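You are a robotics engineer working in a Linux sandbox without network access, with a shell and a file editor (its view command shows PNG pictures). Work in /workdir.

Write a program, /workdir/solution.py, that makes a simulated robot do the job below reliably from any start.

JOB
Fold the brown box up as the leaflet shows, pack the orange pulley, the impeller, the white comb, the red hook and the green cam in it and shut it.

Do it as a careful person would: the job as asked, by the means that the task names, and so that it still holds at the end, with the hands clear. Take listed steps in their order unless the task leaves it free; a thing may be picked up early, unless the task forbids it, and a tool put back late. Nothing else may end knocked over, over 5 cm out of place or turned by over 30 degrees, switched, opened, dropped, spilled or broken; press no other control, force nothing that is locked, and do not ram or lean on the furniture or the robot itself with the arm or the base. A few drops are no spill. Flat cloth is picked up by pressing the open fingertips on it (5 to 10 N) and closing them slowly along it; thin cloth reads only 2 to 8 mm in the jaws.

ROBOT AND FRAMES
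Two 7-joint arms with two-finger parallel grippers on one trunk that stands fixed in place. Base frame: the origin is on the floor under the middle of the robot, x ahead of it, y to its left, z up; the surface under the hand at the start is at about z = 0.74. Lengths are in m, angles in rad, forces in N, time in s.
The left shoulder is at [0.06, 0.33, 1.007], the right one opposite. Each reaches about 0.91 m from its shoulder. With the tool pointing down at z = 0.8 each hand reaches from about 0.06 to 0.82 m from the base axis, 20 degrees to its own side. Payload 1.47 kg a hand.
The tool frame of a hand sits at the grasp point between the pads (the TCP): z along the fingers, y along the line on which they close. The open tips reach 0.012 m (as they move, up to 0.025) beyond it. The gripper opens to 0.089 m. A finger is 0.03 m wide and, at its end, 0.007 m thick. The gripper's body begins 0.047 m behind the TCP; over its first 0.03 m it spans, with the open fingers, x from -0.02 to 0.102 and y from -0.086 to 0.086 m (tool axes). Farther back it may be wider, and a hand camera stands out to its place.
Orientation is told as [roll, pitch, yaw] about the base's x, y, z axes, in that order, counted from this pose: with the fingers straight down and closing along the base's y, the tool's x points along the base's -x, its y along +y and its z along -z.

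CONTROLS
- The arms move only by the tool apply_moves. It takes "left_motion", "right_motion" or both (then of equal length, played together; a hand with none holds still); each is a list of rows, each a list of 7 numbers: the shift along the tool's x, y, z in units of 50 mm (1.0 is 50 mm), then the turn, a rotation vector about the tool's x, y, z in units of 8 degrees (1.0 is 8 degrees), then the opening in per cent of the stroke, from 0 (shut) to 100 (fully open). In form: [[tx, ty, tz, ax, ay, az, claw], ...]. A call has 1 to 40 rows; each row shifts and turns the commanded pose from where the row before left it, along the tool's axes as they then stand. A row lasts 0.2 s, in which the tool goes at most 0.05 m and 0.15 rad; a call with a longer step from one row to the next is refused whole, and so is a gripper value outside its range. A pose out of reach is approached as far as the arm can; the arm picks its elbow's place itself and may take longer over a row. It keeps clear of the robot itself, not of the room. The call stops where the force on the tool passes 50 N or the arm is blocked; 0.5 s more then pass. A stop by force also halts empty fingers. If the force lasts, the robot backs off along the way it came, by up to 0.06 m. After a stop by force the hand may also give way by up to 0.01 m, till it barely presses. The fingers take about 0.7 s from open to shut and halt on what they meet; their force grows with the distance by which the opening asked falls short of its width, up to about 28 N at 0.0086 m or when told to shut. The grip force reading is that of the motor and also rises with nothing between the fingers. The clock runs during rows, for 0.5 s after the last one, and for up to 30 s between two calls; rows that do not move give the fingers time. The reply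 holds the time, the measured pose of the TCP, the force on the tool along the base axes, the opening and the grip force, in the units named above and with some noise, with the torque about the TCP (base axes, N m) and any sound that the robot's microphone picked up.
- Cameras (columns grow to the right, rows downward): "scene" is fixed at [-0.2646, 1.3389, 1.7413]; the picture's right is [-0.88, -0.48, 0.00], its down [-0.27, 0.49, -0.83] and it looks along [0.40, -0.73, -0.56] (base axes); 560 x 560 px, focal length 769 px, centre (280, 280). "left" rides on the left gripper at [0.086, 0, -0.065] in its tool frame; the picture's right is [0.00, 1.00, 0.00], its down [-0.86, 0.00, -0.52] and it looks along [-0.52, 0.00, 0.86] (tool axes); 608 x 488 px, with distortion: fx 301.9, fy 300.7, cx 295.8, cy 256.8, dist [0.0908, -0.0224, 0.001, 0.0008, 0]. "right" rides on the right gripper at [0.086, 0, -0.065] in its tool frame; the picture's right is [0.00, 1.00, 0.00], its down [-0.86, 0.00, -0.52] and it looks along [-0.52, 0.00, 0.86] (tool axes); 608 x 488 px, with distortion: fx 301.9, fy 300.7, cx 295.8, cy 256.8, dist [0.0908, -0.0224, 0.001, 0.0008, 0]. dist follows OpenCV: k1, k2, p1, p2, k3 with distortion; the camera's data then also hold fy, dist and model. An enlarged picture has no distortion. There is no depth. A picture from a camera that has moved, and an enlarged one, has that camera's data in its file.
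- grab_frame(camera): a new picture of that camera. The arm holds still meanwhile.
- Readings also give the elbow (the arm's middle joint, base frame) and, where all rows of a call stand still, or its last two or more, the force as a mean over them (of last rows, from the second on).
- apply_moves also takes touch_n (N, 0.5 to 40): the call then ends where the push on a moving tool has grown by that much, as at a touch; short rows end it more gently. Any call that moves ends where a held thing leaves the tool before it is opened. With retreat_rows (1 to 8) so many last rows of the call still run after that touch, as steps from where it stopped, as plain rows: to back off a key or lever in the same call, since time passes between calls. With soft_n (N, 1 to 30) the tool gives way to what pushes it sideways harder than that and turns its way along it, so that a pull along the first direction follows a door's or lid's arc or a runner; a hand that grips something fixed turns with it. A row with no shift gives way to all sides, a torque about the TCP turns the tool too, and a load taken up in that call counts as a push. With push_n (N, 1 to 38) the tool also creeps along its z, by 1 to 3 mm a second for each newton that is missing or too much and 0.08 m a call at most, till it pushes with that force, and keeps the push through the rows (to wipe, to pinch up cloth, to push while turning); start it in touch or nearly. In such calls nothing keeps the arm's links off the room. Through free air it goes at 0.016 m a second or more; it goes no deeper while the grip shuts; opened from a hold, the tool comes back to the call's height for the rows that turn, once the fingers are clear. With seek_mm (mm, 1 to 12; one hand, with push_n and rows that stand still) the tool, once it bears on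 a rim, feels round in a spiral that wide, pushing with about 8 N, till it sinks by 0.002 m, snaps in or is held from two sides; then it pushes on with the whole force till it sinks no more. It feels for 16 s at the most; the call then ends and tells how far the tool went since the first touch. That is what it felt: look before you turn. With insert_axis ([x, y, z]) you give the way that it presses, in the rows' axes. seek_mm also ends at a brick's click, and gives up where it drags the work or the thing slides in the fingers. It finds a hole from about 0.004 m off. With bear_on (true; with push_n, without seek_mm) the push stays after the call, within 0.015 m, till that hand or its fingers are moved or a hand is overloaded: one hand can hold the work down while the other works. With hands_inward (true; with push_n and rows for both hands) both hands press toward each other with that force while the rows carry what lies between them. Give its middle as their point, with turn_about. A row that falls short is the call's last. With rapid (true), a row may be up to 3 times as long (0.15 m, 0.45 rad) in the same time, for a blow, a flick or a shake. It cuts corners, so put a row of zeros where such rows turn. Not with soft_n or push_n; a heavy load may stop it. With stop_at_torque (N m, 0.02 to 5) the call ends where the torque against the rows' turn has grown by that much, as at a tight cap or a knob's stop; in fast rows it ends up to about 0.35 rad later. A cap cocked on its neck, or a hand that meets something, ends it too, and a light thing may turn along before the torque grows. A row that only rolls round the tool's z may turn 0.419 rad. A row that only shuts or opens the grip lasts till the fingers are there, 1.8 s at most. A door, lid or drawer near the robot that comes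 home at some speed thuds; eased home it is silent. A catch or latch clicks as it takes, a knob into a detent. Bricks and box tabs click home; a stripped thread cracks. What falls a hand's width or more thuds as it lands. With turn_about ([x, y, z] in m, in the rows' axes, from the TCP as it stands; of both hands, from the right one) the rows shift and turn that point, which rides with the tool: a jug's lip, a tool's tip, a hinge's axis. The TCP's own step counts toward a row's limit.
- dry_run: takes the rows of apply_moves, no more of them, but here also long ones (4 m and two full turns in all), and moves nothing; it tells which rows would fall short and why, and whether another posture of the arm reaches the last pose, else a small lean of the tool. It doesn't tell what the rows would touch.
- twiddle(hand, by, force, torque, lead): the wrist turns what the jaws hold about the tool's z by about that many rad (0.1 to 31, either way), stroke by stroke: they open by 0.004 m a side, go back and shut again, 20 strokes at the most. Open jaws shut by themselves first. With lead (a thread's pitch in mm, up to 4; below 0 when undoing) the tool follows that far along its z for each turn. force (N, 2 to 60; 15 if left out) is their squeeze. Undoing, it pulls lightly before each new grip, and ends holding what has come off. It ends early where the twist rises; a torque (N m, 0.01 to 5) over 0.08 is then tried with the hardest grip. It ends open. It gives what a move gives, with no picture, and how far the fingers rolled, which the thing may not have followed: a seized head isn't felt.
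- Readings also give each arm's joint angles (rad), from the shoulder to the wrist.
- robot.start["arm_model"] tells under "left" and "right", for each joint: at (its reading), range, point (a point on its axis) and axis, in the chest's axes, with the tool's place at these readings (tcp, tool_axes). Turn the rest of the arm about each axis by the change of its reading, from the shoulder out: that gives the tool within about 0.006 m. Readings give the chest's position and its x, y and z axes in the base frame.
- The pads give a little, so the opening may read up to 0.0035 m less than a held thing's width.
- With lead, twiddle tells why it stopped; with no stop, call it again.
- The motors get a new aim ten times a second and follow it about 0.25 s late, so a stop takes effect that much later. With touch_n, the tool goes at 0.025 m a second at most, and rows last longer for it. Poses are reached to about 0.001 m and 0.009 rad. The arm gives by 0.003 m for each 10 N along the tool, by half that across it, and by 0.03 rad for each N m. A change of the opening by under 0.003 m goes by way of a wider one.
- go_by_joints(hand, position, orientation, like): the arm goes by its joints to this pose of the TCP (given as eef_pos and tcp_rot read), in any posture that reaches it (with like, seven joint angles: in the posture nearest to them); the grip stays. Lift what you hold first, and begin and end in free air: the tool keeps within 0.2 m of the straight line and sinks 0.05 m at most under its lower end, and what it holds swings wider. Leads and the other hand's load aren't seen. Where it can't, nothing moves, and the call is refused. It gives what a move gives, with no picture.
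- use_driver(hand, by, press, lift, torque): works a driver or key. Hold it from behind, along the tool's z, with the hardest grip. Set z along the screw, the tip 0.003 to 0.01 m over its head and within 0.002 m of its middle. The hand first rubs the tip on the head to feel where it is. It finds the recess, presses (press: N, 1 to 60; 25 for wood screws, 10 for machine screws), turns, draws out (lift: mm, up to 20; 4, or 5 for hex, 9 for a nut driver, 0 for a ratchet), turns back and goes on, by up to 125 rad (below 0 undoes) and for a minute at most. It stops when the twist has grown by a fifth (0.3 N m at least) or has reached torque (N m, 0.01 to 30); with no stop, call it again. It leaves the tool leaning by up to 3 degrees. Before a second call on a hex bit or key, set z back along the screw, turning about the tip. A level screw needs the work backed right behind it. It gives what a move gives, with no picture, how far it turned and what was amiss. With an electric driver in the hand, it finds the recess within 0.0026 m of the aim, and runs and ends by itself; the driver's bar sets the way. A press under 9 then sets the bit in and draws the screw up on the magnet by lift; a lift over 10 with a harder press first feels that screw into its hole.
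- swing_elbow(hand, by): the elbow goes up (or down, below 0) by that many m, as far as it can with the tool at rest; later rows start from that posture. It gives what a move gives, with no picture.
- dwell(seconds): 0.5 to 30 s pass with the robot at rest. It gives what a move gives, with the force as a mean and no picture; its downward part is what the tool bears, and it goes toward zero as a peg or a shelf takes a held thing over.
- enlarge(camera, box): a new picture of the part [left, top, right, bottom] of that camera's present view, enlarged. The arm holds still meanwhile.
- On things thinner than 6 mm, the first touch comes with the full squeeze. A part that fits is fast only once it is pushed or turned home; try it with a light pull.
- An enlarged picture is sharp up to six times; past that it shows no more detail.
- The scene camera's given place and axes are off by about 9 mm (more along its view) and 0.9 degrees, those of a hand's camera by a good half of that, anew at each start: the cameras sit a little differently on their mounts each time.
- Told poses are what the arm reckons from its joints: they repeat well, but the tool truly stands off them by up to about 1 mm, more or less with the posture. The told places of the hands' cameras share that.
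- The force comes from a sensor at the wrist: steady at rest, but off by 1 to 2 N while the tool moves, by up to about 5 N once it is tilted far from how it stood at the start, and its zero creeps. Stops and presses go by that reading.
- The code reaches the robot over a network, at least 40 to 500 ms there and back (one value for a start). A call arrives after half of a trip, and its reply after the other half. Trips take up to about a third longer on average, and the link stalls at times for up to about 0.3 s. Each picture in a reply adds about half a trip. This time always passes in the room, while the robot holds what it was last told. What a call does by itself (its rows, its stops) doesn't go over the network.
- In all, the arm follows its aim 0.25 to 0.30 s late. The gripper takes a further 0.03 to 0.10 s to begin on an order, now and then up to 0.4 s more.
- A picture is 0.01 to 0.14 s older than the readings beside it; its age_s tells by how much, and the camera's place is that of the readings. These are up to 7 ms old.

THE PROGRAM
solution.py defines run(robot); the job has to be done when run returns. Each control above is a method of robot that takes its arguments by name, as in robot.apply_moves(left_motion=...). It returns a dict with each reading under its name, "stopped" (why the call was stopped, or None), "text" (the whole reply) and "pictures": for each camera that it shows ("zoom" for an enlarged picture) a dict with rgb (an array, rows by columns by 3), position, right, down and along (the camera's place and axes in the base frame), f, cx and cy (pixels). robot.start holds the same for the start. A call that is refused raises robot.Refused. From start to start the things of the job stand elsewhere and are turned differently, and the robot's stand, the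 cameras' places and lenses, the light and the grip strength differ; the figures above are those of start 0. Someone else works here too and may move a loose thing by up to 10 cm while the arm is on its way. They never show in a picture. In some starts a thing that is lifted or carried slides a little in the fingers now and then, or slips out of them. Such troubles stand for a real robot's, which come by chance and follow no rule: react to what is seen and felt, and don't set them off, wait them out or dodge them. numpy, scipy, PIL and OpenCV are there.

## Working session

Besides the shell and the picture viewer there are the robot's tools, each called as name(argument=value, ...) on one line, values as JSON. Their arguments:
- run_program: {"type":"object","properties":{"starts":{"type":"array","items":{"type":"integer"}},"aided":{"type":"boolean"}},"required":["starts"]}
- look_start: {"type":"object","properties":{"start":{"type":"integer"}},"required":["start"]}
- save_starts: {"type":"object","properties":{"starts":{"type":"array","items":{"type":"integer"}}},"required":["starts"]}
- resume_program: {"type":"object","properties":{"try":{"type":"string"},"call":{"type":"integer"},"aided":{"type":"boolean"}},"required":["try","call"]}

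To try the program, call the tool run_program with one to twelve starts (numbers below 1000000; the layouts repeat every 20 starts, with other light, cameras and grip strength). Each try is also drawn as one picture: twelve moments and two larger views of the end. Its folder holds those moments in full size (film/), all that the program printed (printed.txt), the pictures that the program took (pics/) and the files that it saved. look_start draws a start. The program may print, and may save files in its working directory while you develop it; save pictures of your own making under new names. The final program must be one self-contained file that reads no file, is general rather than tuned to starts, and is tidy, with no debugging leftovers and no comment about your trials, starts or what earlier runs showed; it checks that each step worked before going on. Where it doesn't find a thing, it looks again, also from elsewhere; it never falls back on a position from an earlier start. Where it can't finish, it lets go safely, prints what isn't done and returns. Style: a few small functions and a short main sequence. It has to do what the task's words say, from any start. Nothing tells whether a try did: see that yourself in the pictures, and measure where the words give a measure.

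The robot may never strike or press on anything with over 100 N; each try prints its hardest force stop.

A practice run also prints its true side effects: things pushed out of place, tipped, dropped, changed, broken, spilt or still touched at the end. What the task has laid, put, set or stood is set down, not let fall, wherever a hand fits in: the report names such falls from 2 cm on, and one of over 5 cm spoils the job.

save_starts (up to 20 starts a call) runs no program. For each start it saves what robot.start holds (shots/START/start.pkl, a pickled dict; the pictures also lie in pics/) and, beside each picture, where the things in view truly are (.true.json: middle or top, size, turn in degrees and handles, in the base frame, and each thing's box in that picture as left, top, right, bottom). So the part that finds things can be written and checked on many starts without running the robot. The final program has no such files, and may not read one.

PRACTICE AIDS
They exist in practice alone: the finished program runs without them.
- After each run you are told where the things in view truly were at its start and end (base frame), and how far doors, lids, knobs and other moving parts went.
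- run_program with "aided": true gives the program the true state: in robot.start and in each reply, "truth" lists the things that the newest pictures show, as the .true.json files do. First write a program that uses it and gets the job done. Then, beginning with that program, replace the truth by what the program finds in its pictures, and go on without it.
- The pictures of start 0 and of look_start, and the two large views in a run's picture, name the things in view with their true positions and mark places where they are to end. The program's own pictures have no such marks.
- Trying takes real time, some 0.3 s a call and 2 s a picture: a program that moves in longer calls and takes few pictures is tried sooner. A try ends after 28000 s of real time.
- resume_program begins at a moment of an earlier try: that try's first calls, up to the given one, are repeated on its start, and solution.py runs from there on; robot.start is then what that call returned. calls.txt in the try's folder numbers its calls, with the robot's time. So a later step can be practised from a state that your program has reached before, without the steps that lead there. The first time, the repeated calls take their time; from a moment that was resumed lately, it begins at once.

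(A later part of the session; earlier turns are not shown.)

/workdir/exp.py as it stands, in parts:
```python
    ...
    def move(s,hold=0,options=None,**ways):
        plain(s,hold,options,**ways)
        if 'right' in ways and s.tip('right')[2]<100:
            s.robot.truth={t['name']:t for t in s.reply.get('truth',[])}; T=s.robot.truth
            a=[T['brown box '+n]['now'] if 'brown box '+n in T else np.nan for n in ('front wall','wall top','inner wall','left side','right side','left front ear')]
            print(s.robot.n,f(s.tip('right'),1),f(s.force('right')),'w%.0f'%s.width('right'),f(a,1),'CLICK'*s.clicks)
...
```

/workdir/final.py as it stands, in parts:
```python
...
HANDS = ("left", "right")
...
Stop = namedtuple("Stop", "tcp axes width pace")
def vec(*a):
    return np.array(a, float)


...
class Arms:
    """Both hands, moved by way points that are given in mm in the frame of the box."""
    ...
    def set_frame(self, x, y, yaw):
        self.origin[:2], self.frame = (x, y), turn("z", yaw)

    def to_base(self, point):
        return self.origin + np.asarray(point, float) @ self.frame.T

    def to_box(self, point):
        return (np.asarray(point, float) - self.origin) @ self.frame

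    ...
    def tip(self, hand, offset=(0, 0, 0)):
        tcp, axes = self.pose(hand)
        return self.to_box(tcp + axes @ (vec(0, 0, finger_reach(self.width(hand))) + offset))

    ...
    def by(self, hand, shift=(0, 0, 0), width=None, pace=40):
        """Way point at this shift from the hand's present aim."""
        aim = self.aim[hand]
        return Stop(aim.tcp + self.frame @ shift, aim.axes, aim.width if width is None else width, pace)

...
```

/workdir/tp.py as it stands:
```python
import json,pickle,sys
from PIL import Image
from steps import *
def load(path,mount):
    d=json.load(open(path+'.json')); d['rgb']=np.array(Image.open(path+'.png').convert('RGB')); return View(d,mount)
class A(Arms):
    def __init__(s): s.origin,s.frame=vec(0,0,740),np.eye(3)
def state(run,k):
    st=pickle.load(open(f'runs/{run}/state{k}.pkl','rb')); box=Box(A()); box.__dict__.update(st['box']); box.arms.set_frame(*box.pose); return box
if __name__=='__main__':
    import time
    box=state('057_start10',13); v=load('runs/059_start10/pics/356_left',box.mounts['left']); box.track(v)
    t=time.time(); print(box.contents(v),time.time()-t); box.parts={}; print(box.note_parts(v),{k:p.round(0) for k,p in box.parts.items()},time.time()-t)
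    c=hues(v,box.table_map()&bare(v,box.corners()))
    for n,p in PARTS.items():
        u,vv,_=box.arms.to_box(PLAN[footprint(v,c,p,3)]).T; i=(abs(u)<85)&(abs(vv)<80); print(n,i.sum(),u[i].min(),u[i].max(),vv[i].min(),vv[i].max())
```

View /tmp/cont.png

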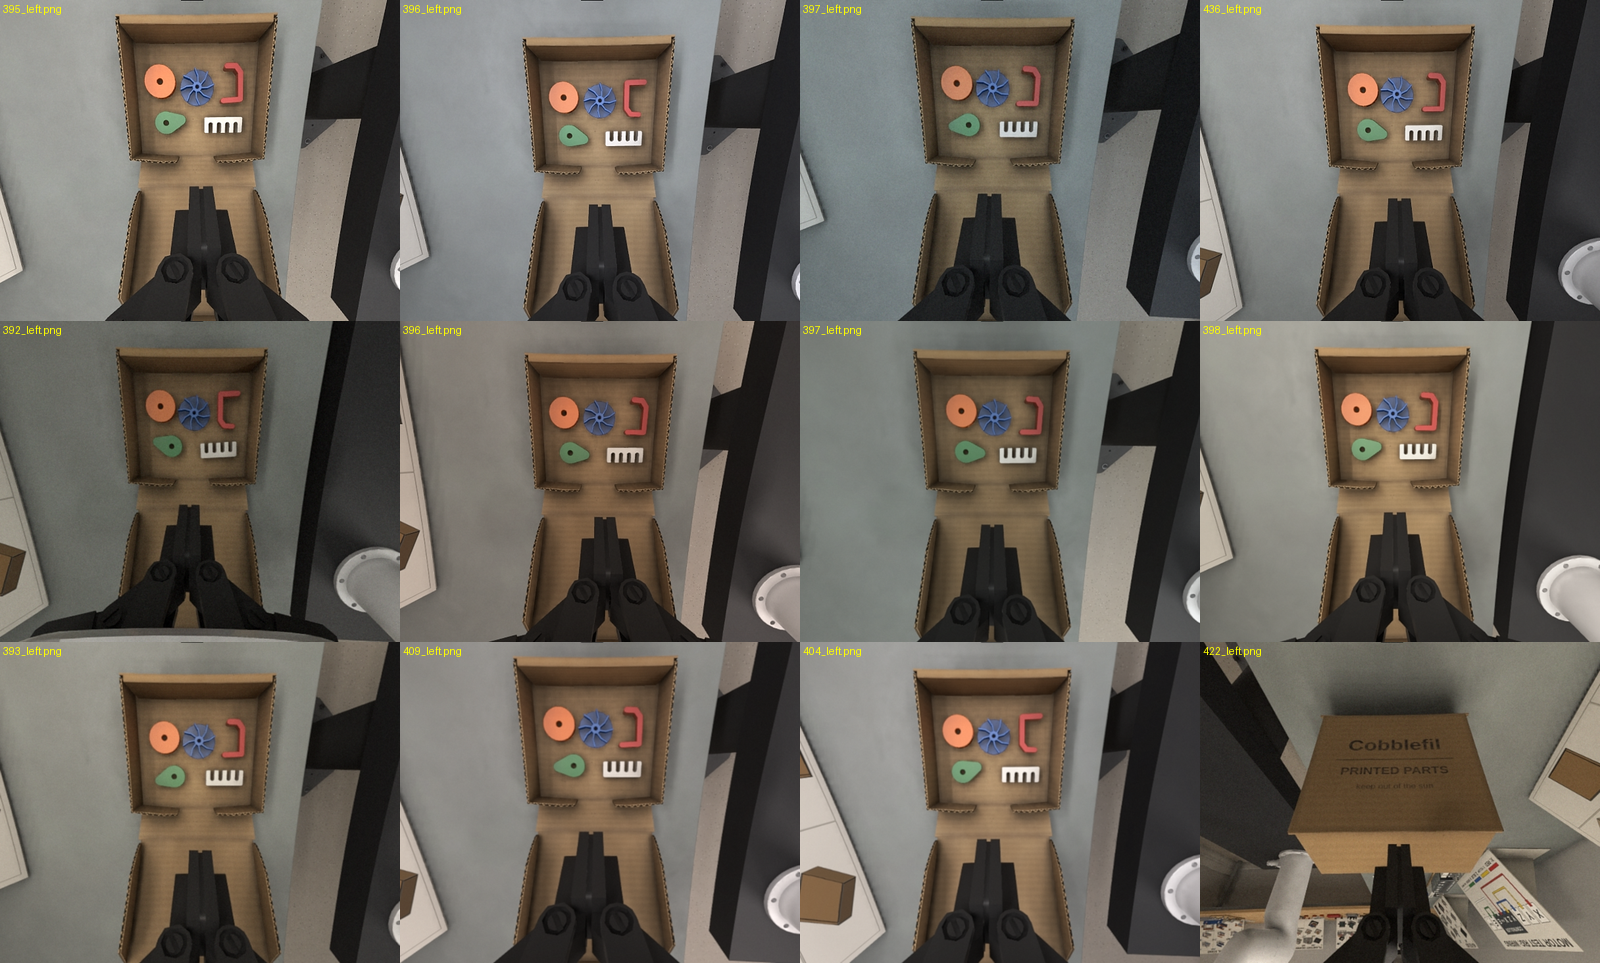

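View /tmp/lids.png

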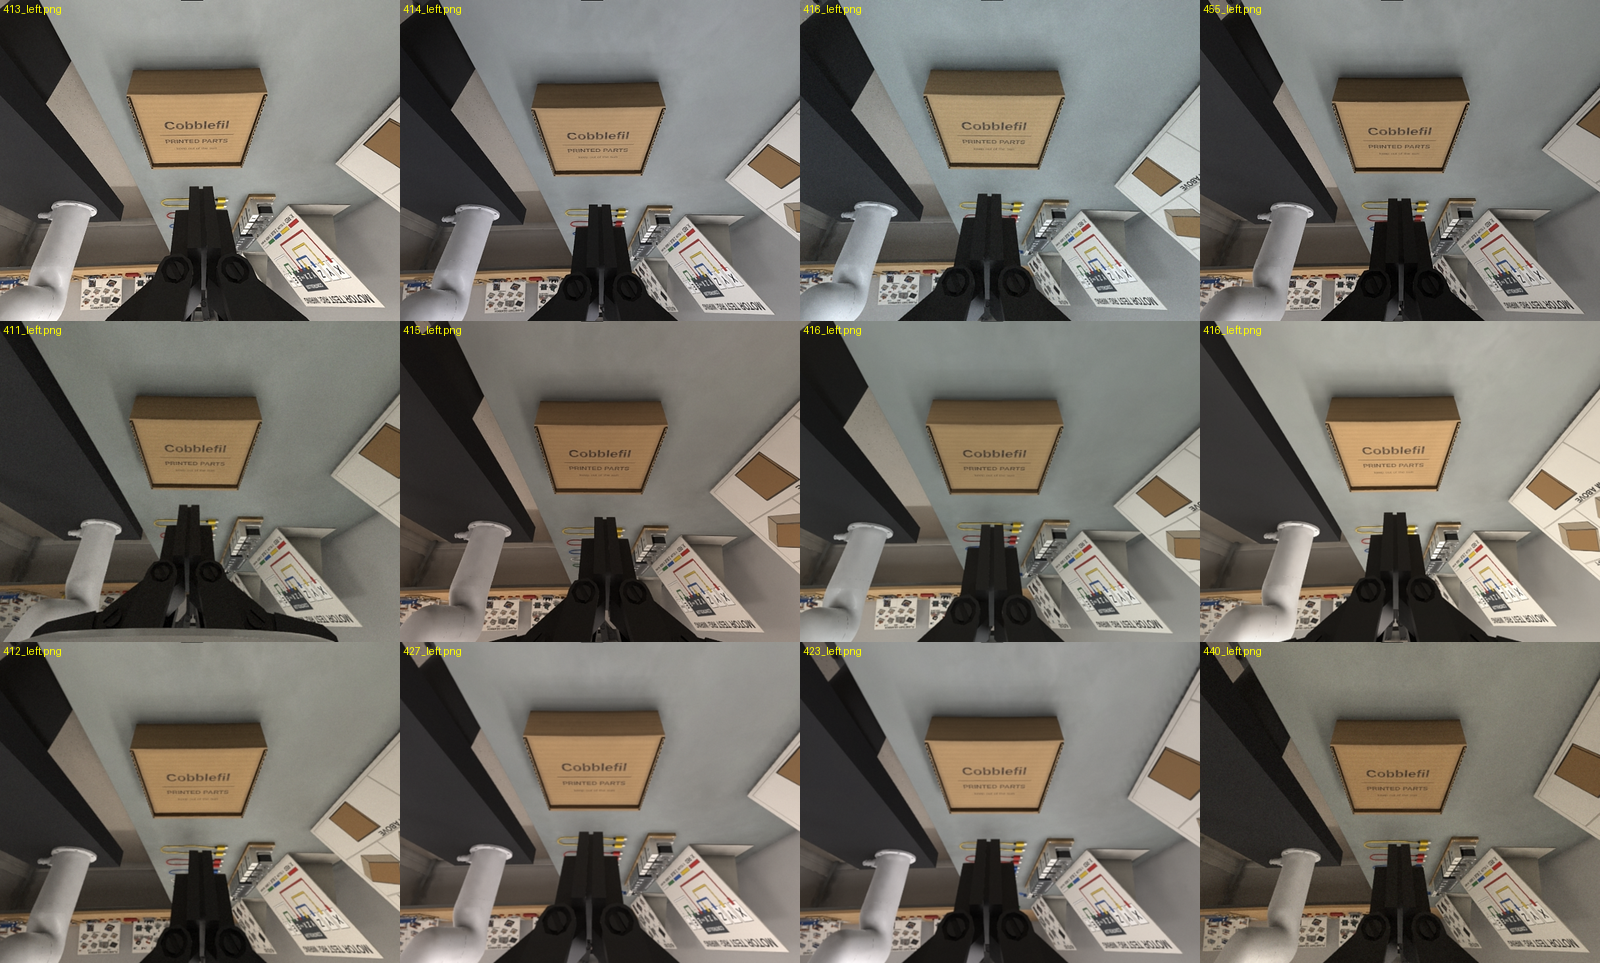

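```bash
cd /workdir && ls runs/116_start639/pics | grep png | tail -5; sed -n 355,392p runs/116_start639/calls.txt | tr '\n' ';'; python3 - <<'E'
from PIL import Image
import glob
fs=sorted(glob.glob('runs/116_start639/pics/*.png'))[-3:]+sorted(glob.glob('runs/116_start639/film/*.png'))[-3:]
print(fs)
m=Image.new('RGB',(3*640,488+400))
for i,f in enumerate(fs): m.paste(Image.open(f).convert('RGB'),((i%3)*640,(i//3)*488))
m.save('/tmp/m639.png')
E
```

```text
383_right.png
399_left.png
404_left.png
422_left.png
440_left.png
355 786.4 s apply_moves;356 786.5 s grab_frame;357 788.8 s apply_moves;358 791.0 s go_by_joints;359 797.1 s go_by_joints;360 800.1 s apply_moves;361 804.1 s apply_moves;362 806.4 s apply_moves;363 810.8 s apply_moves;364 812.0 s apply_moves;365 815.8 s apply_moves;366 819.5 s apply_moves;367 823.8 s apply_moves;368 827.2 s apply_moves;369 828.1 s apply_moves;370 830.1 s go_by_joints;371 831.4 s go_by_joints;372 832.8 s apply_moves;373 832.9 s grab_frame;374 834.2 s apply_moves;375 836.8 s go_by_joints;376 838.1 s go_by_joints;377 841.1 s apply_moves;378 845.1 s apply_moves;379 846.9 s apply_moves;380 851.3 s apply_moves;381 852.8 s apply_moves;382 856.0 s apply_moves;383 859.7 s apply_moves;384 864.0 s apply_moves;385 867.3 s apply_moves;386 868.3 s apply_moves;387 870.3 s go_by_joints;388 871.4 s go_by_joints;389 872.8 s apply_moves;390 872.9 s grab_frame;['runs/116_start639/pics/404_left.png', 'runs/116_start639/pics/422_left.png', 'runs/116_start639/pics/440_left.png', 'runs/116_start639/film/09_619s.png', 'runs/116_start639/film/10_806s.png', 'runs/116_start639/film/11_873s.png']
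```

View /tmp/m639.png

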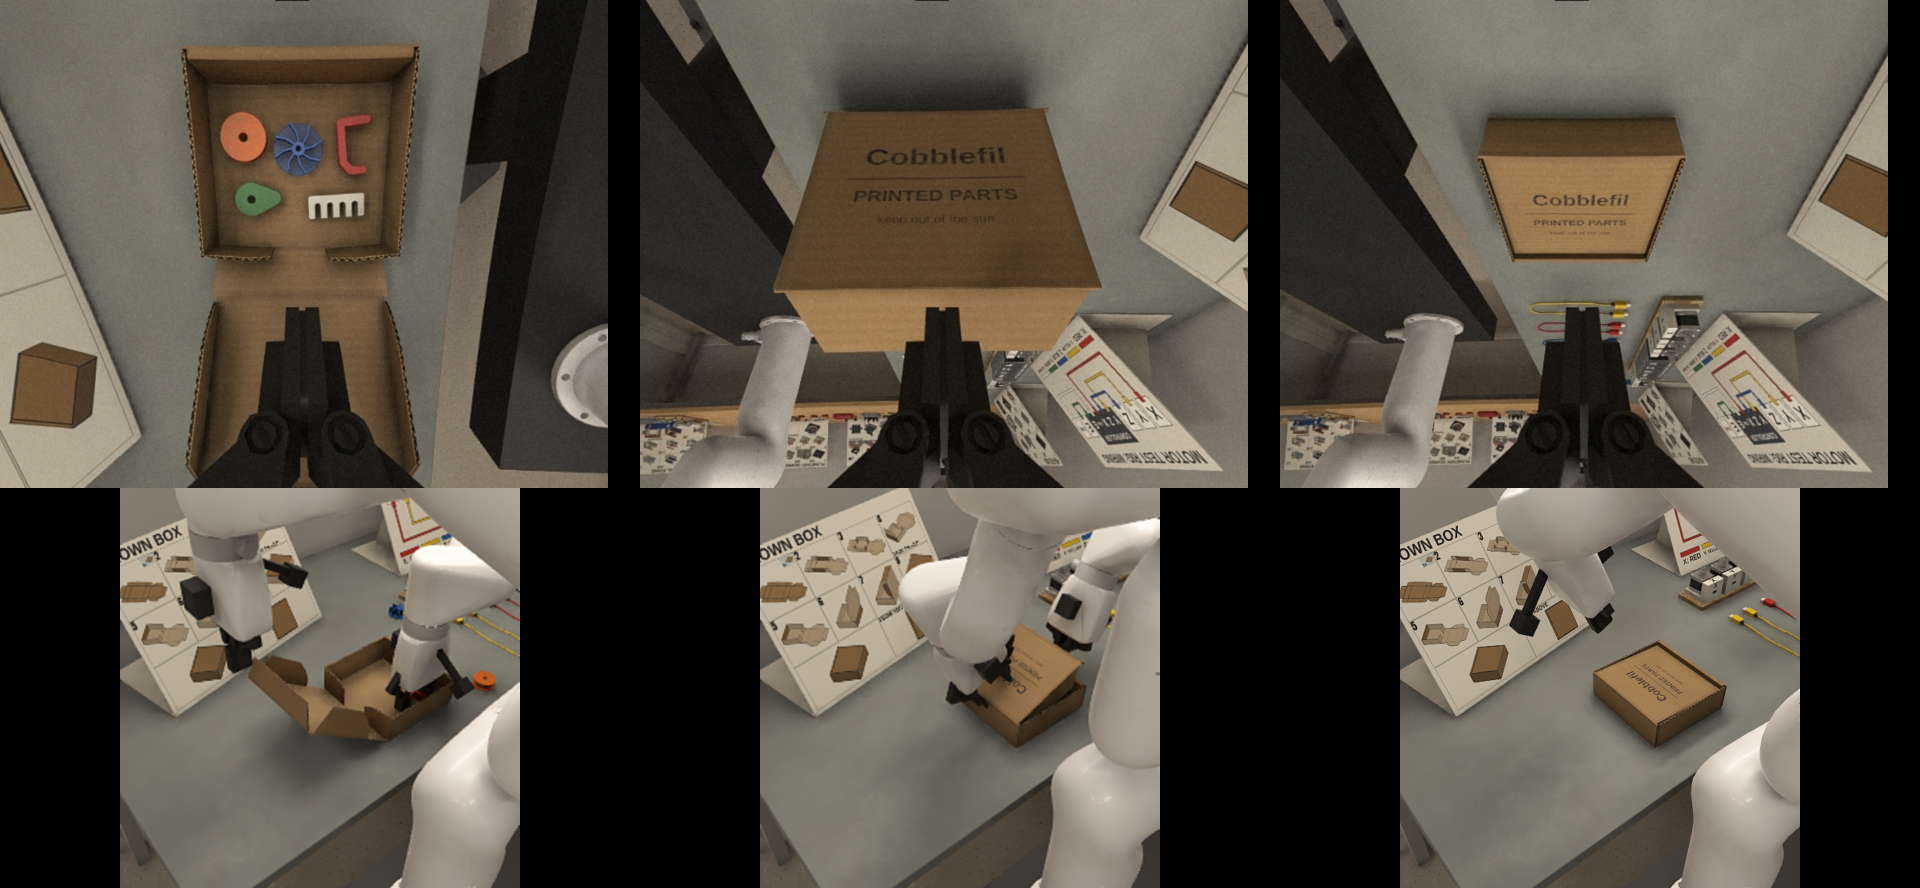

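```bash
cd /workdir && cat sol.sh; cat exp.py | head -60; sed -n 14,26p runs/114_start509/calls.txt | tr '\n' ';'; cat runs/114_start509/printed.txt; ls runs | grep -E "start(9|109|409)$"; for d in runs/*_start{9,109,409}; do echo $d; head -3 $d/printed.txt | cut -c1-200; done 2>/dev/null | tail -30
```

```text
#!/bin/bash
printf 'import sys; sys.path.insert(0,"/workdir")\nfrom exp import *\ndef run(robot): %s\n' "$1" > /workdir/solution.py
from dev import *
NEW=[((13, 49), (-24, 84)), ((7, 42), (-20, 70)), ((5, 39), (-16, 60)), ((4, 35), (-15, 52)), ((3, 30), (-16, 45)),
     ((3, 27), (-21, 40)), ((2.5, 20), (-26, 28)), ((2.5, 12), (-33, 12)), ((3, 9), (-24, 6)), ((2, 8), (-16, 7)), ((1.5, 8), (-9, 8))]
def roll(robot,way=NEW,dv=0,dz=0,src='076_start213',full=True):
    arms,box=setup(robot,src,5); arms.joints=False
    arms.origin=arms.to_base((0,dv,dz))
    def show(tag=''):
        arms.robot.truth={t['name']:t for t in arms.reply.get('truth',[])}
        print(tag,f(arms.tip('right'),1),f(arms.force('right')),'w%.0f'%arms.width('right'),' '.join(w for w in arms.truth().split() if w[:2] in('fw','iw','wt','lf','ls')),'CLICK'*arms.clicks)
    def jaws(outer, inner, pace=6):
        a, b = (vec(0, -81.5 - distance, z) for distance, z in (outer, inner))
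        lean = np.degrees(np.arctan2(b[2] - a[2], b[1] - a[1]))
        return arms.at((a + b) / 2, grip(180, 0, -lean), np.linalg.norm(b - a), pace)
    arms.move(right=[jaws((138, 45), (103, 80), 20), jaws((123, 37), (88, 72), 10)])
    arms.settle("right")
    arms.move(right=[jaws((88, 43), (53, 78)), jaws((53, 53), (18, 88)), jaws((25, 56), (-10, 91))]); show()
    for outer,inner in way:
        arms.move(1, right=[jaws(outer, inner)]); show(inner)
        if not full and inner[1]<30: arms.robot.grab_frame(camera='right')
    if not full: return
    arms.move(2, right=[arms.at((0, -78, 9), grip(180), 0, 4)]); show()
    arms.move(right=[arms.at((0, -78, z), grip(180), 30, pace) for z, pace in ((12, 4), (16, 4), (75, 40))]); show()
    arms.move(right=[arms.at((0, -74, 80), grip(180), 0, 8)])
    arms.touch("right", arms.at((0, -74, 48), grip(180), 0, 3), 18); show()
TAIL=[((3, 27), (-21, 40)), ((2.5, 20), (-26, 28)), ((2.5, 12), (-33, 12)), ((3, 9), (-24, 6)), ((2, 8), (-16, 7)), ((1.5, 8), (-9, 8))]
OLD=[((13, 49), (-24, 84)), ((7, 40), (-27, 68)), ((5, 35), (-24, 57)), ((4, 30), (-21, 50))]+TAIL
WIG=[((13, 49), (-24, 84)), ((7, 40), (-27, 68)), ((18, 38), (-14, 62)), ((26, 34), (-4, 57)), ((16, 32), (-14, 54)), ((7, 30), (-21, 50))]+TAIL
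V1=[((13, 49), (-24, 84)), ((7, 40), (-27, 68)), ((9, 35), (-24, 57)), ((14, 30), (-18, 50)), ((7, 27), (-19, 42))]+TAIL
V2=[((13, 49), (-24, 84)), ((7, 40), (-27, 68)), ((10, 35), (-24, 58)), ((22, 31), (-10, 52)), ((12, 29), (-16, 48)), ((6, 27), (-19, 42))]+TAIL
V3=[((13, 49), (-24, 84)), ((7, 40), (-26, 68)), ((12, 35), (-22, 58)), ((22, 31), (-9, 52)), ((10, 30), (-17, 52)), ((4, 28), (-21, 46))]+TAIL[1:]
V4=[((13, 49), (-24, 84)), ((7, 40), (-26, 68)), ((12, 35), (-22, 58)), ((23, 31), (-8, 52)), ((9, 37), (-26, 64)), ((11, 31), (-21, 52)), ((5, 27), (-21, 41))]+TAIL[1:]
def presses(robot,src='092_start313'):
    arms,box=setup(robot,src,5); arms.joints=False
    print(robot.start['text'][-400:])
    def show(tag=''):
        arms.robot.truth={t['name']:t for t in arms.reply.get('truth',[])}
        print(tag,f(arms.tip('right'),1),f(arms.force('right')),'w%.0f'%arms.width('right'),arms.truth(),'CLICK'*arms.clicks,arms.reply['stopped'])
    show(); arms.peek('','right'); arms.peek('','scene')
    for u in (0,-45,45):
        arms.move(right=[arms.at((u, -74, 80), grip(180), 0, 8)]); show()
        arms.touch("right", arms.at((u, -74, 48), grip(180), 0, 3), 18); show(); arms.peek('','scene')
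        arms.move(right=[arms.at((u, -74, 80), grip(180))]); show(); arms.peek('','scene')
def rig(robot,src):
    arms,box=setup(robot,src,5); arms.joints=False
    def show(tag=''):
        arms.robot.grab_frame(camera='right'); T=arms.robot.truth
        a=[T['brown box '+n]['now'] if 'brown box '+n in T else np.nan for n in ('front wall','wall top','inner wall','left side','right side')]
        r=np.radians(np.cumsum(a[:3])); L=vec(53,6.8,53)
        print(tag,f(arms.tip('right'),1),f(arms.force('right')),'w%.1f g%.0f'%(arms.width('right'),arms.reply['right_grasp_force']),f(a,1),'tab v%.1f z%.1f'%(-81.5-L@np.cos(r),1.5+L@np.sin(r)),'CLICK'*arms.clicks)
    return arms,box,show
def slide(robot,src='092_start313',w=0,top=20,low=8):
    arms,box,show=rig(robot,src); show()
    at=lambda z,w,pace=40: arms.at((0,-78,z),grip(180),w,pace)
    arms.move(right=[at(75,30),at(top,30,10)]); arms.settle('right'); show()
    arms.move(2,right=[at(top,w)]); show('pinch')
    for z in np.arange(top-3,low-1,-3):
        arms.move(1,right=[at(z,w,1.5)]); show()
    arms.move(right=[at(low,30)]); show('open')
    arms.move(right=[at(75,30)]); show()
    arms.move(right=[arms.at((0, -74, 80), grip(180), 0, 8)])
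14 35.1 s apply_moves;15 38.4 s go_by_joints;16 40.0 s go_by_joints;17 42.6 s apply_moves;18 44.7 s apply_moves;19 46.0 s apply_moves;20 48.7 s apply_moves;21 51.0 s apply_moves;22 52.5 s apply_moves;23 56.9 s apply_moves;24 60.8 s apply_moves;25 64.7 s apply_moves;26 66.0 s apply_moves;Snag: stopped in row 18 (right hand): the force on the tool passed its limit at 50 N (the readings are from after the stop)
The box is folded, packed and shut.
054_start9
062_start9
066_start9
075_start109
101_start409
107_start409
runs/054_start9
runs/062_start9
TABLE (242 511)
#361[803.5] shut_lid:377 L(1.5 50.1 49.7) e(0 0 0) F(-1 0 4) w70.0 J(30 7 4 138 -6 38 40) stopped in row 3 (right hand): the force on the tool passed its limit at 50 N (the readings are from after the
SNAG 14 shut the lid a move was cut short ['shut_lid:377']
runs/066_start9
CHECK FAILED 12 shut the lid #367 (0 -1 1) 0 0 fw90 iw97 lfe90 l94 lf86 rfe90 wt83
DONE
runs/075_start109
Snag: the white comb isn't gripped
The box is folded, packed and shut.
runs/101_start409
Snag: a move was cut short
The box is folded, packed and shut.
runs/107_start409
#14[22.9] park:7 L(-1.6 406.2 280.1) e(0 0 0) F(0 0 0) R(74.8 11.6 250.4) e(0 0 0) F(0 -1 0)
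#15[26.1] fly L(-0 250 220) e(-0 -0 0) J(6 -28 0 140 0 68 1)
#16[28.4] fly R(1 -200 220) e(1 0 0) J(31 -27 1 140 0 67 36)
```

```bash
cd /workdir && cat recon2.py
```

```text
"""recon2.py run step call last-picture : state pickle for a resume of an unaided run (step = index in STEPS)"""
import sys,pickle,json,glob,os
from tp import *
np.set_printoptions(precision=1,suppress=True,linewidth=200)
run,k,n,last=sys.argv[1],int(sys.argv[2]),int(sys.argv[3]),sys.argv[4]; P=f'runs/{run}/pics/'
names=sorted(os.path.basename(p)[:-4] for p in glob.glob(P+'*.png') if not os.path.basename(p).startswith('000'))
box=Box(A())
views=[load(P+m,box.mounts[m.split('_')[1]]) for m in names[:6]]
pose=search([views[1],views[4]],{},vec(440,120,0),(176,176,51))
print(box.believe(*fit(views,{},pose,mounts=list(box.mounts.values()))),box.pose,box.mounts)
box.table=table_edges(views[1],views[0],box.corners())
for v in views: box.note_parts(v)
print(box.table,box.parts)
zones = [(0, -97, 87, 97), (0, 0, 140, 138), (0, -212, 35, 20), (0, 0, 178, 20)]
walls={m:84 for s in(-1,1) for m in(('side',s),('ear',s,1),('ear',s,-1))}
tray={**{m:89 for m in walls},'front':90,'rim':82,'inner':98}
if k>=2: box.pose=work_spot(box, range(170, 241, 5), 180, zones)
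if k>=7:
    l=int(min(130, box.table[1] - 360))
    box.pose=work_spot(box, range(l, min(l, 20) - 1, -5), 50, [(0, 0, 90, 85), (0, -102, 20, 20), (0, 227, 165, 20)])
print('goal',box.pose)
box.folds={1:{},5:walls,7:{**tray,'base':38,'back':38},8:{**tray,'base':38,'back':38}}[k]
e={1:{},5:{m:85 for s in(-1,1) for m in(('side',s),('ear',s,-1))},7:{'base':38,'back':38},8:{('wing',-1):95}}[k]
if k>1: print(box.track(load(P+last+'_left',box.mounts['left']),e),box.pose.round(1),{q:round(v) for q,v in box.folds.items()})
model=pickle.load(open(f'shots/{run.split("start")[1]}/start.pkl','rb'))['arm_model']
pickle.dump(dict(model=model,n=n,zero={h:np.zeros(3) for h in HANDS},box={q:v for q,v in box.__dict__.items() if q!='arms'}),open(f'runs/{run}/state{k}.pkl','wb'))
```

```bash
cd /workdir && cat runs/107_start409/printed.txt | cut -c1-260 | head -40; ls runs/101_start409; sed -n 1,80p dev.py
```

```text
#14[22.9] park:7 L(-1.6 406.2 280.1) e(0 0 0) F(0 0 0) R(74.8 11.6 250.4) e(0 0 0) F(0 -1 0)
#15[26.1] fly L(-0 250 220) e(-0 -0 0) J(6 -28 0 140 0 68 1)
#16[28.4] fly R(1 -200 220) e(1 0 0) J(31 -27 1 140 0 67 36)
#17[31.1] hold_down:113 L(1.6 215.7 14.0) e(1 1 0) F(0 0 0)
#18[33.1] hold_down:116 L(-0.2 215.7 2.8) e(3 0 7) F(-1 0 16)
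#19[34.4] bear:170 L(-0.3 215.7 2.6) e(5 0 9) F(-2 0 24)
#20[37.0] hold_down:113 R(-0.8 -164.7 14.3) e(-1 0 0) F(-0 -0 1)
#21[39.2] hold_down:116 R(0.2 -165.3 2.8) e(3 2 7) F(-1 -1 15)
#22[40.5] bear:170 R(0.2 -165.4 2.7) e(4 3 10) F(-0 -1 21)
#25[63.1] drag_blank:94 L(-4.5 212.9 2.8) e(0 -3 9) F(-0 -4 11) R(-0.2 -170.3 2.7) e(4 -2 10) F(-4 -12 28)
#26[65.7] drag_blank:95 L(-6.7 214.4 23.1) e(-2 -1 4) F(-0 -0 -0) R(-5.0 -169.4 12.5) e(-0 -0 -5) F(0 -0 -1)
#27[67.7] park:7 L(-7.5 214.0 200.0) e(-2 -1 4) F(-0 -0 -0) R(-4.3 -169.7 200.2) e(0 -1 -5) F(-0 -0 -0)
#28[70.5] fly L(0 249 220) e(0 -1 -0) J(-16 -21 -1 135 -1 66 -106)
#29[72.1] fly R(-0 -201 220) e(-0 -1 0) J(23 -5 15 121 11 58 32)
#30[74.1] look:31 L(-0.6 54.2 209.2) e(-1 -0 0) F(-0 -0 -0)
   FIT #31 1.00 [403.2 175.5  -0. ]  | true (-0 -1 2) 0 0 
#32[75.8] park:7 L(3.7 70.0 209.7) e(-0 1 1) F(-0 -0 -0) R(5.8 -185.0 220.2) e(0 0 0) F(0 -0 -0)
#33[78.5] fly L(-0 250 220) e(-0 0 0) J(-16 -23 0 136 -0 67 -15)
#34[82.8] fly R(0 -200 219) e(0 0 -1) J(42 -3 -1 117 -0 65 -138)
#35[86.2] hold_down:113 L(45.1 -0.4 13.8) e(0 -0 -0) F(-0 -0 -0)
#36[88.5] hold_down:116 L(44.7 -0.6 3.4) e(5 -1 10) F(-0 -2 20)
#37[89.9] bear:170 L(44.8 -0.6 3.3) e(9 0 13) F(1 1 25)
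#38[93.6] press_edge:135 R(-163.3 3.5 8.0) e(-2 -0 1) F(0 -0 -0)
#39[96.8] press_edge:137 R(-154.6 3.3 1.3) e(-11 1 -0) F(-14 1 3)
#41[112.2] fold_panel:152 R(-65.5 4.2 26.9) e(-3 3 4) F(-7 -1 8)
#42[114.2] fold_panel:153 R(-110.9 4.3 91.0) e(1 1 -0) F(-0 -0 -0)
#43[116.6] let_up:123 L(45.9 -0.1 93.8) e(-0 1 0) F(-0 -0 -0)
#44[118.2] park:7 L(46.3 -0.2 200.2) e(0 0 0) F(-0 -0 -0) R(-110.0 4.2 200.9) e(2 0 1) F(-0 0 0)
#45[121.2] fly L(0 250 220) e(0 -0 0) J(-14 -23 -1 136 -1 66 -105)
#46[123.0] fly R(0 -200 220) e(0 -0 0) J(55 -10 -19 128 11 53 -149)
#47[124.8] look:31 L(-0.6 54.0 208.0) e(-1 -0 -1) F(-0 0 -0)
   FIT #48 1.00 [403.1 175.1   0.2] side-85 ear---11 ear-+-11 | true (-0 -0 1) 0 0 lbe-10 lfe-10 ls84
True
calls.txt
film
film.png
pics
printed.txt
solution.py
state1.pkl
import sys,json,pickle,inspect,time,traceback,os
import core,vision,steps
from steps import *
np.set_printoptions(precision=1,suppress=True,linewidth=200)
f=lambda v,n=0:'('+' '.join(f'{x:.{n}f}' for x in v)+')'
short=lambda n:''.join(w[0] for w in n.split()[2:])
class Spy:
    """wraps the robot: counts calls, logs"""
    def __init__(s,r,base=0): s.r=r; s.start=r.start; s.Refused=r.Refused; s.n=base; s.truth={}
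    def __getattr__(s,k):
        def call(**a):
            r=getattr(s.r,k)(**a); s.n+=1
            if k=='grab_frame': s.truth={t['name']:t for t in r.get('truth',[])}
            return r
        return call
LOG=open('log.txt','w')
def log(*a,show=False):
    print(*a,file=LOG,flush=True)
    if show: print(*a)
class Dev(Arms):
    verbose=False; joints=True
    def move(s,hold=0,options=None,**ways):
        ok=False
        try: super().move(hold,options,**ways); ok=True
        finally:
            fr=[x for x in inspect.stack(0)[1:] if x.function not in('move','travel','touch')][0]; r=s.reply; o=f"#{s.robot.n}[{r['t']}] {fr.function}:{fr.lineno}"
            for h in ways: o+=f" {h[0].upper()}{f(s.tip(h),1)} e{f((s.pose(h)[0]-s.aim[h].tcp)@s.frame)} F{f(s.force(h))}"+(f" w{s.width(h):.1f}" if s.width(h)>0.2 else '')+(' J'+f(np.degrees(r[h+'_joint angles'])) if s.joints else '')
            extra=[l for l in r['text'].split('\n') if l and not l.startswith(('stops so far','left_','right_','chest','t:','left joints','right joints'))]
            log(o,*[e[:200] for e in extra],show=s.verbose or (not ok and not options))
    def fly(s,hand,stop):
        try: super().fly(hand,stop)
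        finally:
            r=s.reply; extra=[l for l in r['text'].split('\n') if l and not l.startswith(('stops so far','left_','right_','chest','t:','left joints','right joints'))]
            log(f"#{s.robot.n}[{r['t']}] fly {hand[0].upper()}{f(s.tip(hand))} e{f(s.pose(hand)[0]-stop.tcp)} J{f(np.degrees(r[hand+'_joint angles']))}",*[e[:200] for e in extra],show=s.verbose or bool(extra))
    def peek(s,tag='',cam='left'):
        s.robot.grab_frame(camera=cam); log('   PEEK',tag,s.truth(),show=True)
    def truth(s):
        T=s.robot.truth; b=T.get('brown box')
        return (f(s.to_box(np.array(b['centre'])*1000))+f" {b['yaw']:.0f} {b['tilt']} " if b else '')+' '.join(short(n)+str(round(t['now'])) for n,t in sorted(T.items()) if 'now' in t and abs(t['now'])>1.4)
class DevBox(Box):
    def believe(s,pose,folds,share):
        ok=super().believe(pose,folds,share); nm=lambda k:k if isinstance(k,str) else k[0]+''.join('-+'[i>0] for i in k[1:])
        log(f'   FIT #{s.arms.robot.n} {share:.2f}',pose,' '.join(f'{nm(k)}{folds[k]:.0f}' for k in s.loose),'| true',s.arms.truth(),show=s.show)
        return ok
    loose=(); show=False
    def track(s,view,loose): s.loose=list(loose); return super().track(view,loose)
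    def note_parts(s,view):
        seen=super().note_parts(view); T=s.arms.robot.truth
        log(f'   PARTS #{s.arms.robot.n}',*[n.split()[-1]+'m%.0f'%s.parts[n][0]+(f(np.r_[s.parts[n][1:3]-1000*np.array(T[n]['centre'][:2]),(s.parts[n][3]-T[n]['yaw']+45)%90-45]) if n in T else f(s.parts[n][1:])) for n in seen])
        return seen
def setup(robot,src=None,k=None):
    """src: run folder to take the state before step k from"""
    if src:
        st=pickle.load(open(f'/workdir/runs/{src}/state{k}.pkl','rb')); robot.start['arm_model']=st['model']
        arms=Dev(Spy(robot,st['n'])); box=DevBox(arms); box.__dict__.update(st['box']); arms.zero=st['zero']; arms.set_frame(*box.pose)
    else: arms=Dev(Spy(robot)); box=DevBox(arms)
    return arms,box
def dev_attempt(arms,action):
    try: return action()
    except (Snag,arms.robot.Refused) as e:
        log(f'SNAG #{arms.robot.n}',e,[f'{x.name}:{x.lineno}' for x in traceback.extract_tb(e.__traceback__) if x.name not in('<lambda>','move','dev_attempt')],show=True); let_go(arms)
steps.attempt=dev_attempt
def play(arms,box,first=0,last=99):
    for k,(name,action,check,*a) in enumerate(steps.STEPS):
        if not first<=k<=last: continue
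        pickle.dump(dict(model=arms.model,n=arms.robot.n,zero=arms.zero,box={q:v for q,v in box.__dict__.items() if q!='arms'}),open(f'state{k}.pkl','wb'))
        if k==1: log('TABLE',f(box.table))
        log(f'STEP {k} #{arms.robot.n} t{arms.reply["t"]:.0f} {name}')
        def checked(*a):
            ok=check(*a)
            if not ok: log('CHECK FAILED',k,name,f'#{arms.robot.n}',box.packed if k==11 else arms.truth(),show=True)
            return ok
        if not dev_attempt(arms,lambda: achieve(arms,box,action,checked,*a)): return False
    return True
```

```bash
cd /workdir && cat >> exp.py <<'E'
def dragtest(robot,chunk=3,n=45,pace=1.6,d=(41,135,0)):
    arms=Arms(robot); d=vec(*d); d=pace*d/np.linalg.norm(d)
    def show(k):
        r=arms.reply
        print(k,r['t'],*[h[0]+f(arms.tip(h),1)+f(r[h+'_wrist_force'])+f(np.degrees(r[h+'_joint angles']))+f(1000*np.array(r[h+'_elbow'])) for h in HANDS],(r['stopped'] or '')[:40] if 'stopped' in r else '')
    show(0)
    for k in range(0,n,chunk):
        try: arms.move(**{h:[arms.by(h,chunk*d,0,pace+0.01)] for h in HANDS})
        except Snag as e: show(k+chunk); return
        show(k+chunk)
E
./sol.sh "dragtest(robot)"
```

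```text
(no output)
```

resume_program(try="116_start609", call=22)

```text
start 609: the program ran to its end; ended at 71 s after 15 calls; force stops 0; side effects: order box inner is still touched; order box lid is still touched; picture: runs/117_start609/film.png
truly, at the start (base frame, m): brown box middle [0.364, 0.045, 0.741], turned -5.0 degrees; orange pulley middle [0.537, -0.132, 0.748], turned 78.0 degrees; brown box inside top [0.364, 0.047, 0.743], turned -5.0 degrees; impeller middle [0.509, -0.207, 0.748], turned 32.0 degrees; white comb middle [0.393, -0.231, 0.748], turned -35.0 degrees; red hook middle [0.565, -0.004, 0.748], turned -126.0 degrees; green cam middle [0.554, 0.135, 0.748], turned -127.0 degrees; yellow plug middle [0.484, -0.276, 0.745], turned -90.0 degrees; yellow plug middle [0.484, -0.324, 0.745], turned -90.0 degrees; red plug middle [0.484, -0.391, 0.745], turned -90.0 degrees; red plug middle [0.484, -0.439, 0.745], turned -90.0 degrees; yellow lead middle [0.374, -0.3, 0.743]; brown box right back ear middle [0.486, 0.142, 0.741], turned to 0.0 degrees (shut 90.0, open 0.0); brown box back wall middle [0.374, 0.153, 0.741], turned to -0.0 degrees (shut 90.0, open 0.0); brown box right lid wing middle [0.486, 0.25, 0.741], turned to 0.0 degrees (shut 90.0, open 0.0); brown box lid middle [0.383, 0.256, 0.741], turned to 0.0 degrees (shut 90.0, open 0.0)
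truly, at the end (base frame, m): brown box middle [0.382, 0.105, 0.742], turned -5.0 degrees; orange pulley middle [0.537, -0.132, 0.748], turned 78.0 degrees; brown box inside top [0.382, 0.107, 0.743], turned -5.0 degrees; impeller middle [0.509, -0.207, 0.748], turned 32.0 degrees; white comb middle [0.393, -0.231, 0.748], turned -35.0 degrees; red hook middle [0.565, -0.004, 0.748], turned -126.0 degrees; green cam middle [0.554, 0.135, 0.748], turned -127.0 degrees; brown box inner wall middle [0.367, -0.062, 0.741], turned to 0.5 degrees (shut 90.0, open 0.0); brown box lid middle [0.4, 0.316, 0.741], turned to 0.0 degrees (shut 90.0, open 0.0); brown box wall top middle [0.369, -0.032, 0.741], turned to -0.4 degrees (shut 90.0, open 0.0); brown box front wall middle [0.372, -0.003, 0.741], turned to -0.0 degrees (shut 90.0, open 0.0); brown box lid flap middle [0.409, 0.414, 0.741], turned to 0.1 degrees (shut 90.0, open 0.0); brown box left lid wing middle [0.299, 0.328, 0.742], turned to 0.2 degrees (shut 90.0, open 0.0); brown box right lid wing middle [0.503, 0.31, 0.742], turned to 0.1 degrees (shut 90.0, open 0.0); brown box back wall middle [0.391, 0.213, 0.741], turned to -0.0 degrees (shut 90.0, open 0.0); brown box left front ear middle [0.26, 0.008, 0.742], turned to 0.0 degrees (shut 90.0, open 0.0)
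truly, parts that move: brown box right back ear turns from 90 (shut) to 0 (open) degrees: 0 at the start, 0 to 0 on the way, 0 at the end; brown box back wall turns from 90 (shut) to 0 (open) degrees: -0 at the start, -0.1 to -0 on the way, -0 at the end; brown box right lid wing turns from 90 (shut) to 0 (open) degrees: 0 at the start, 0 to 0.1 on the way, 0.1 at the end; brown box lid turns from 90 (shut) to 0 (open) degrees: 0 at the start, 0 to 0 on the way, 0 at the end; brown box right side turns from 90 (shut) to 0 (open) degrees: -0 at the start, -0 to -0 on the way, -0 at the end; brown box inner wall turns from 90 (shut) to 0 (open) degrees: -0 at the start, -0 to 0.5 on the way, 0.5 at the end; brown box wall top turns from 90 (shut) to 0 (open) degrees: -0 at the start, -0.4 to -0 on the way, -0.4 at the end; brown box right front ear turns from 90 (shut) to 0 (open) degrees: -0 at the start, -0 to -0 on the way, -0 at the end
0 50.2 l(383.3 261.0 2.7)(-0 1 20)(14 -0 -5 158 26 23 -20)(111 322 1300) r(348.7 -117.5 2.8)(-1 0 21)(38 2 -2 157 30 16 12)(111 -292 1298) 
3 51.5 l(383.3 261.1 2.8)(-2 -10 20)(14 0 -5 158 27 23 -21)(112 322 1300) r(348.8 -117.5 2.7)(-3 -8 25)(38 2 -2 157 29 16 14)(111 -292 1298) 
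6 52.9 l(384.2 265.4 2.8)(-3 -10 20)(13 0 -5 157 27 24 -22)(113 322 1300) r(349.7 -113.6 3.0)(-3 -9 26)(39 3 -2 156 28 16 15)(113 -290 1297) 
9 54.2 l(385.4 269.3 2.9)(-2 -9 18)(13 0 -6 157 26 24 -23)(113 323 1300) r(350.9 -109.3 2.8)(-4 -10 26)(39 3 -2 156 28 16 15)(115 -288 1297) 
12 55.6 l(386.2 275.2 2.8)(-2 -7 18)(12 0 -6 157 26 24 -23)(114 324 1300) r(352.2 -104.7 2.7)(-3 -9 26)(39 4 -2 155 28 16 16)(116 -286 1296) 
15 57.0 l(387.5 279.4 2.9)(-3 -8 18)(12 1 -6 157 26 25 -24)(115 324 1300) r(353.5 -100.6 2.6)(-3 -10 25)(39 4 -2 154 28 16 17)(118 -284 1295) 
18 58.3 l(389.0 283.9 3.0)(-2 -8 18)(11 1 -7 156 26 25 -25)(115 325 1299) r(354.8 -96.2 2.7)(-3 -10 28)(40 5 -2 154 27 16 17)(120 -282 1295) 
21 59.7 l(390.0 288.7 2.9)(-3 -8 19)(11 1 -7 156 25 25 -25)(117 326 1299) r(356.2 -91.6 2.8)(-4 -11 28)(40 5 -2 153 27 16 18)(121 -280 1294) 
24 61.1 l(391.6 293.4 2.9)(-2 -8 17)(10 1 -8 156 25 25 -26)(117 326 1299) r(357.6 -87.2 2.8)(-4 -11 27)(41 6 -1 152 27 17 19)(123 -278 1293) 
27 62.4 l(392.9 297.6 3.0)(-3 -8 18)(10 1 -8 156 25 25 -26)(119 327 1299) r(359.0 -82.9 3.0)(-4 -11 27)(41 6 -1 151 26 17 20)(125 -276 1292) 
30 63.8 l(393.9 302.2 2.9)(-2 -8 18)(10 1 -8 155 25 26 -27)(119 328 1299) r(360.2 -78.5 2.8)(-4 -11 27)(41 7 -1 151 26 17 20)(126 -274 1292) 
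33 65.1 l(395.0 307.4 3.0)(-1 -6 16)(9 1 -9 155 25 26 -28)(120 328 1299) r(361.6 -73.9 2.7)(-4 -11 27)(42 7 -1 150 26 17 21)(128 -272 1291) 
36 66.4 l(396.2 311.8 2.9)(-2 -6 16)(9 2 -9 155 25 26 -28)(121 329 1298) r(362.6 -69.6 3.0)(-4 -11 26)(42 8 -1 149 25 17 22)(129 -270 1290) 
39 67.8 l(397.1 316.5 2.7)(-2 -6 16)(8 2 -10 155 25 26 -29)(122 330 1298) r(363.8 -65.2 2.7)(-4 -12 27)(42 8 -1 149 25 17 22)(131 -267 1289) 
42 69.2 l(398.9 321.1 2.7)(-2 -7 17)(8 2 -10 154 24 27 -29)(124 330 1298) r(365.3 -60.5 2.7)(-4 -11 25)(43 9 -2 148 25 17 23)(132 -265 1288) 
45 70.5 l(400.0 325.6 2.8)(-2 -7 16)(8 3 -10 154 24 27 -30)(125 331 1298) r(366.6 -56.7 2.8)(-4 -11 28)(43 9 -2 147 25 17 23)(134 -263 1287)
```

```bash
cd /workdir && cp old/final_116.py solution.py; cat $(ls -d runs/*_start609 | tail -1)/printed.txt | cut -c1-260
```

```text
0 50.2 l(383.3 261.0 2.7)(-0 1 20)(14 -0 -5 158 26 23 -20)(111 322 1300) r(348.7 -117.5 2.8)(-1 0 21)(38 2 -2 157 30 16 12)(111 -292 1298) 
3 51.5 l(383.3 261.1 2.8)(-2 -10 20)(14 0 -5 158 27 23 -21)(112 322 1300) r(348.8 -117.5 2.7)(-3 -8 25)(38 2 -2 157 29 16 14)(111 -292 1298) 
6 52.9 l(384.2 265.4 2.8)(-3 -10 20)(13 0 -5 157 27 24 -22)(113 322 1300) r(349.7 -113.6 3.0)(-3 -9 26)(39 3 -2 156 28 16 15)(113 -290 1297) 
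9 54.2 l(385.4 269.3 2.9)(-2 -9 18)(13 0 -6 157 26 24 -23)(113 323 1300) r(350.9 -109.3 2.8)(-4 -10 26)(39 3 -2 156 28 16 15)(115 -288 1297) 
12 55.6 l(386.2 275.2 2.8)(-2 -7 18)(12 0 -6 157 26 24 -23)(114 324 1300) r(352.2 -104.7 2.7)(-3 -9 26)(39 4 -2 155 28 16 16)(116 -286 1296) 
15 57.0 l(387.5 279.4 2.9)(-3 -8 18)(12 1 -6 157 26 25 -24)(115 324 1300) r(353.5 -100.6 2.6)(-3 -10 25)(39 4 -2 154 28 16 17)(118 -284 1295) 
18 58.3 l(389.0 283.9 3.0)(-2 -8 18)(11 1 -7 156 26 25 -25)(115 325 1299) r(354.8 -96.2 2.7)(-3 -10 28)(40 5 -2 154 27 16 17)(120 -282 1295) 
21 59.7 l(390.0 288.7 2.9)(-3 -8 19)(11 1 -7 156 25 25 -25)(117 326 1299) r(356.2 -91.6 2.8)(-4 -11 28)(40 5 -2 153 27 16 18)(121 -280 1294) 
24 61.1 l(391.6 293.4 2.9)(-2 -8 17)(10 1 -8 156 25 25 -26)(117 326 1299) r(357.6 -87.2 2.8)(-4 -11 27)(41 6 -1 152 27 17 19)(123 -278 1293) 
27 62.4 l(392.9 297.6 3.0)(-3 -8 18)(10 1 -8 156 25 25 -26)(119 327 1299) r(359.0 -82.9 3.0)(-4 -11 27)(41 6 -1 151 26 17 20)(125 -276 1292) 
30 63.8 l(393.9 302.2 2.9)(-2 -8 18)(10 1 -8 155 25 26 -27)(119 328 1299) r(360.2 -78.5 2.8)(-4 -11 27)(41 7 -1 151 26 17 20)(126 -274 1292) 
33 65.1 l(395.0 307.4 3.0)(-1 -6 16)(9 1 -9 155 25 26 -28)(120 328 1299) r(361.6 -73.9 2.7)(-4 -11 27)(42 7 -1 150 26 17 21)(128 -272 1291) 
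36 66.4 l(396.2 311.8 2.9)(-2 -6 16)(9 2 -9 155 25 26 -28)(121 329 1298) r(362.6 -69.6 3.0)(-4 -11 26)(42 8 -1 149 25 17 22)(129 -270 1290) 
39 67.8 l(397.1 316.5 2.7)(-2 -6 16)(8 2 -10 155 25 26 -29)(122 330 1298) r(363.8 -65.2 2.7)(-4 -12 27)(42 8 -1 149 25 17 22)(131 -267 1289) 
42 69.2 l(398.9 321.1 2.7)(-2 -7 17)(8 2 -10 154 24 27 -29)(124 330 1298) r(365.3 -60.5 2.7)(-4 -11 25)(43 9 -2 148 25 17 23)(132 -265 1288) 
45 70.5 l(400.0 325.6 2.8)(-2 -7 16)(8 3 -10 154 24 27 -30)(125 331 1298) r(366.6 -56.7 2.8)(-4 -11 28)(43 9 -2 147 25 17 23)(134 -263 1287) 
```

```bash
cd /workdir && cat >> exp.py <<'E'
def dragtest2(robot,lift=0,pace=1.6,goal=(405,180,0),pose=(364,45,-5),rounds=2):
    """the real drag, there and back, from the held state"""
    arms=Arms(robot); arms.set_frame(*pose); pose=vec(*pose); goal=vec(*goal)
    def show(k):
        r=arms.reply
        print(k,r['t'],*[h[0]+f(arms.tip(h),1)+f(r[h+'_wrist_force']) for h in HANDS],(r.get('stopped') or '')[:40])
    if lift: arms.move(1,right=[arms.by('right',lift*Z,0,4)]); show('lift')
    holds={h:(arms.to_box(arms.aim[h].tcp), arms.frame.T @ arms.aim[h].axes) for h in HANDS}; ways={h:[] for h in HANDS}
    for p in np.linspace(pose, goal + 0.08 * (goal - pose), 5)[1:]:
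        arms.set_frame(*p)
        for hand, (tcp, axes) in holds.items():
            ways[hand].append(Stop(arms.to_base(tcp), arms.frame @ axes, 0, pace))
    try: arms.move(**ways)
    except Snag as e: pass
    show('end')
E
./sol.sh "dragtest2(robot)"
```

```text
(no output)
```

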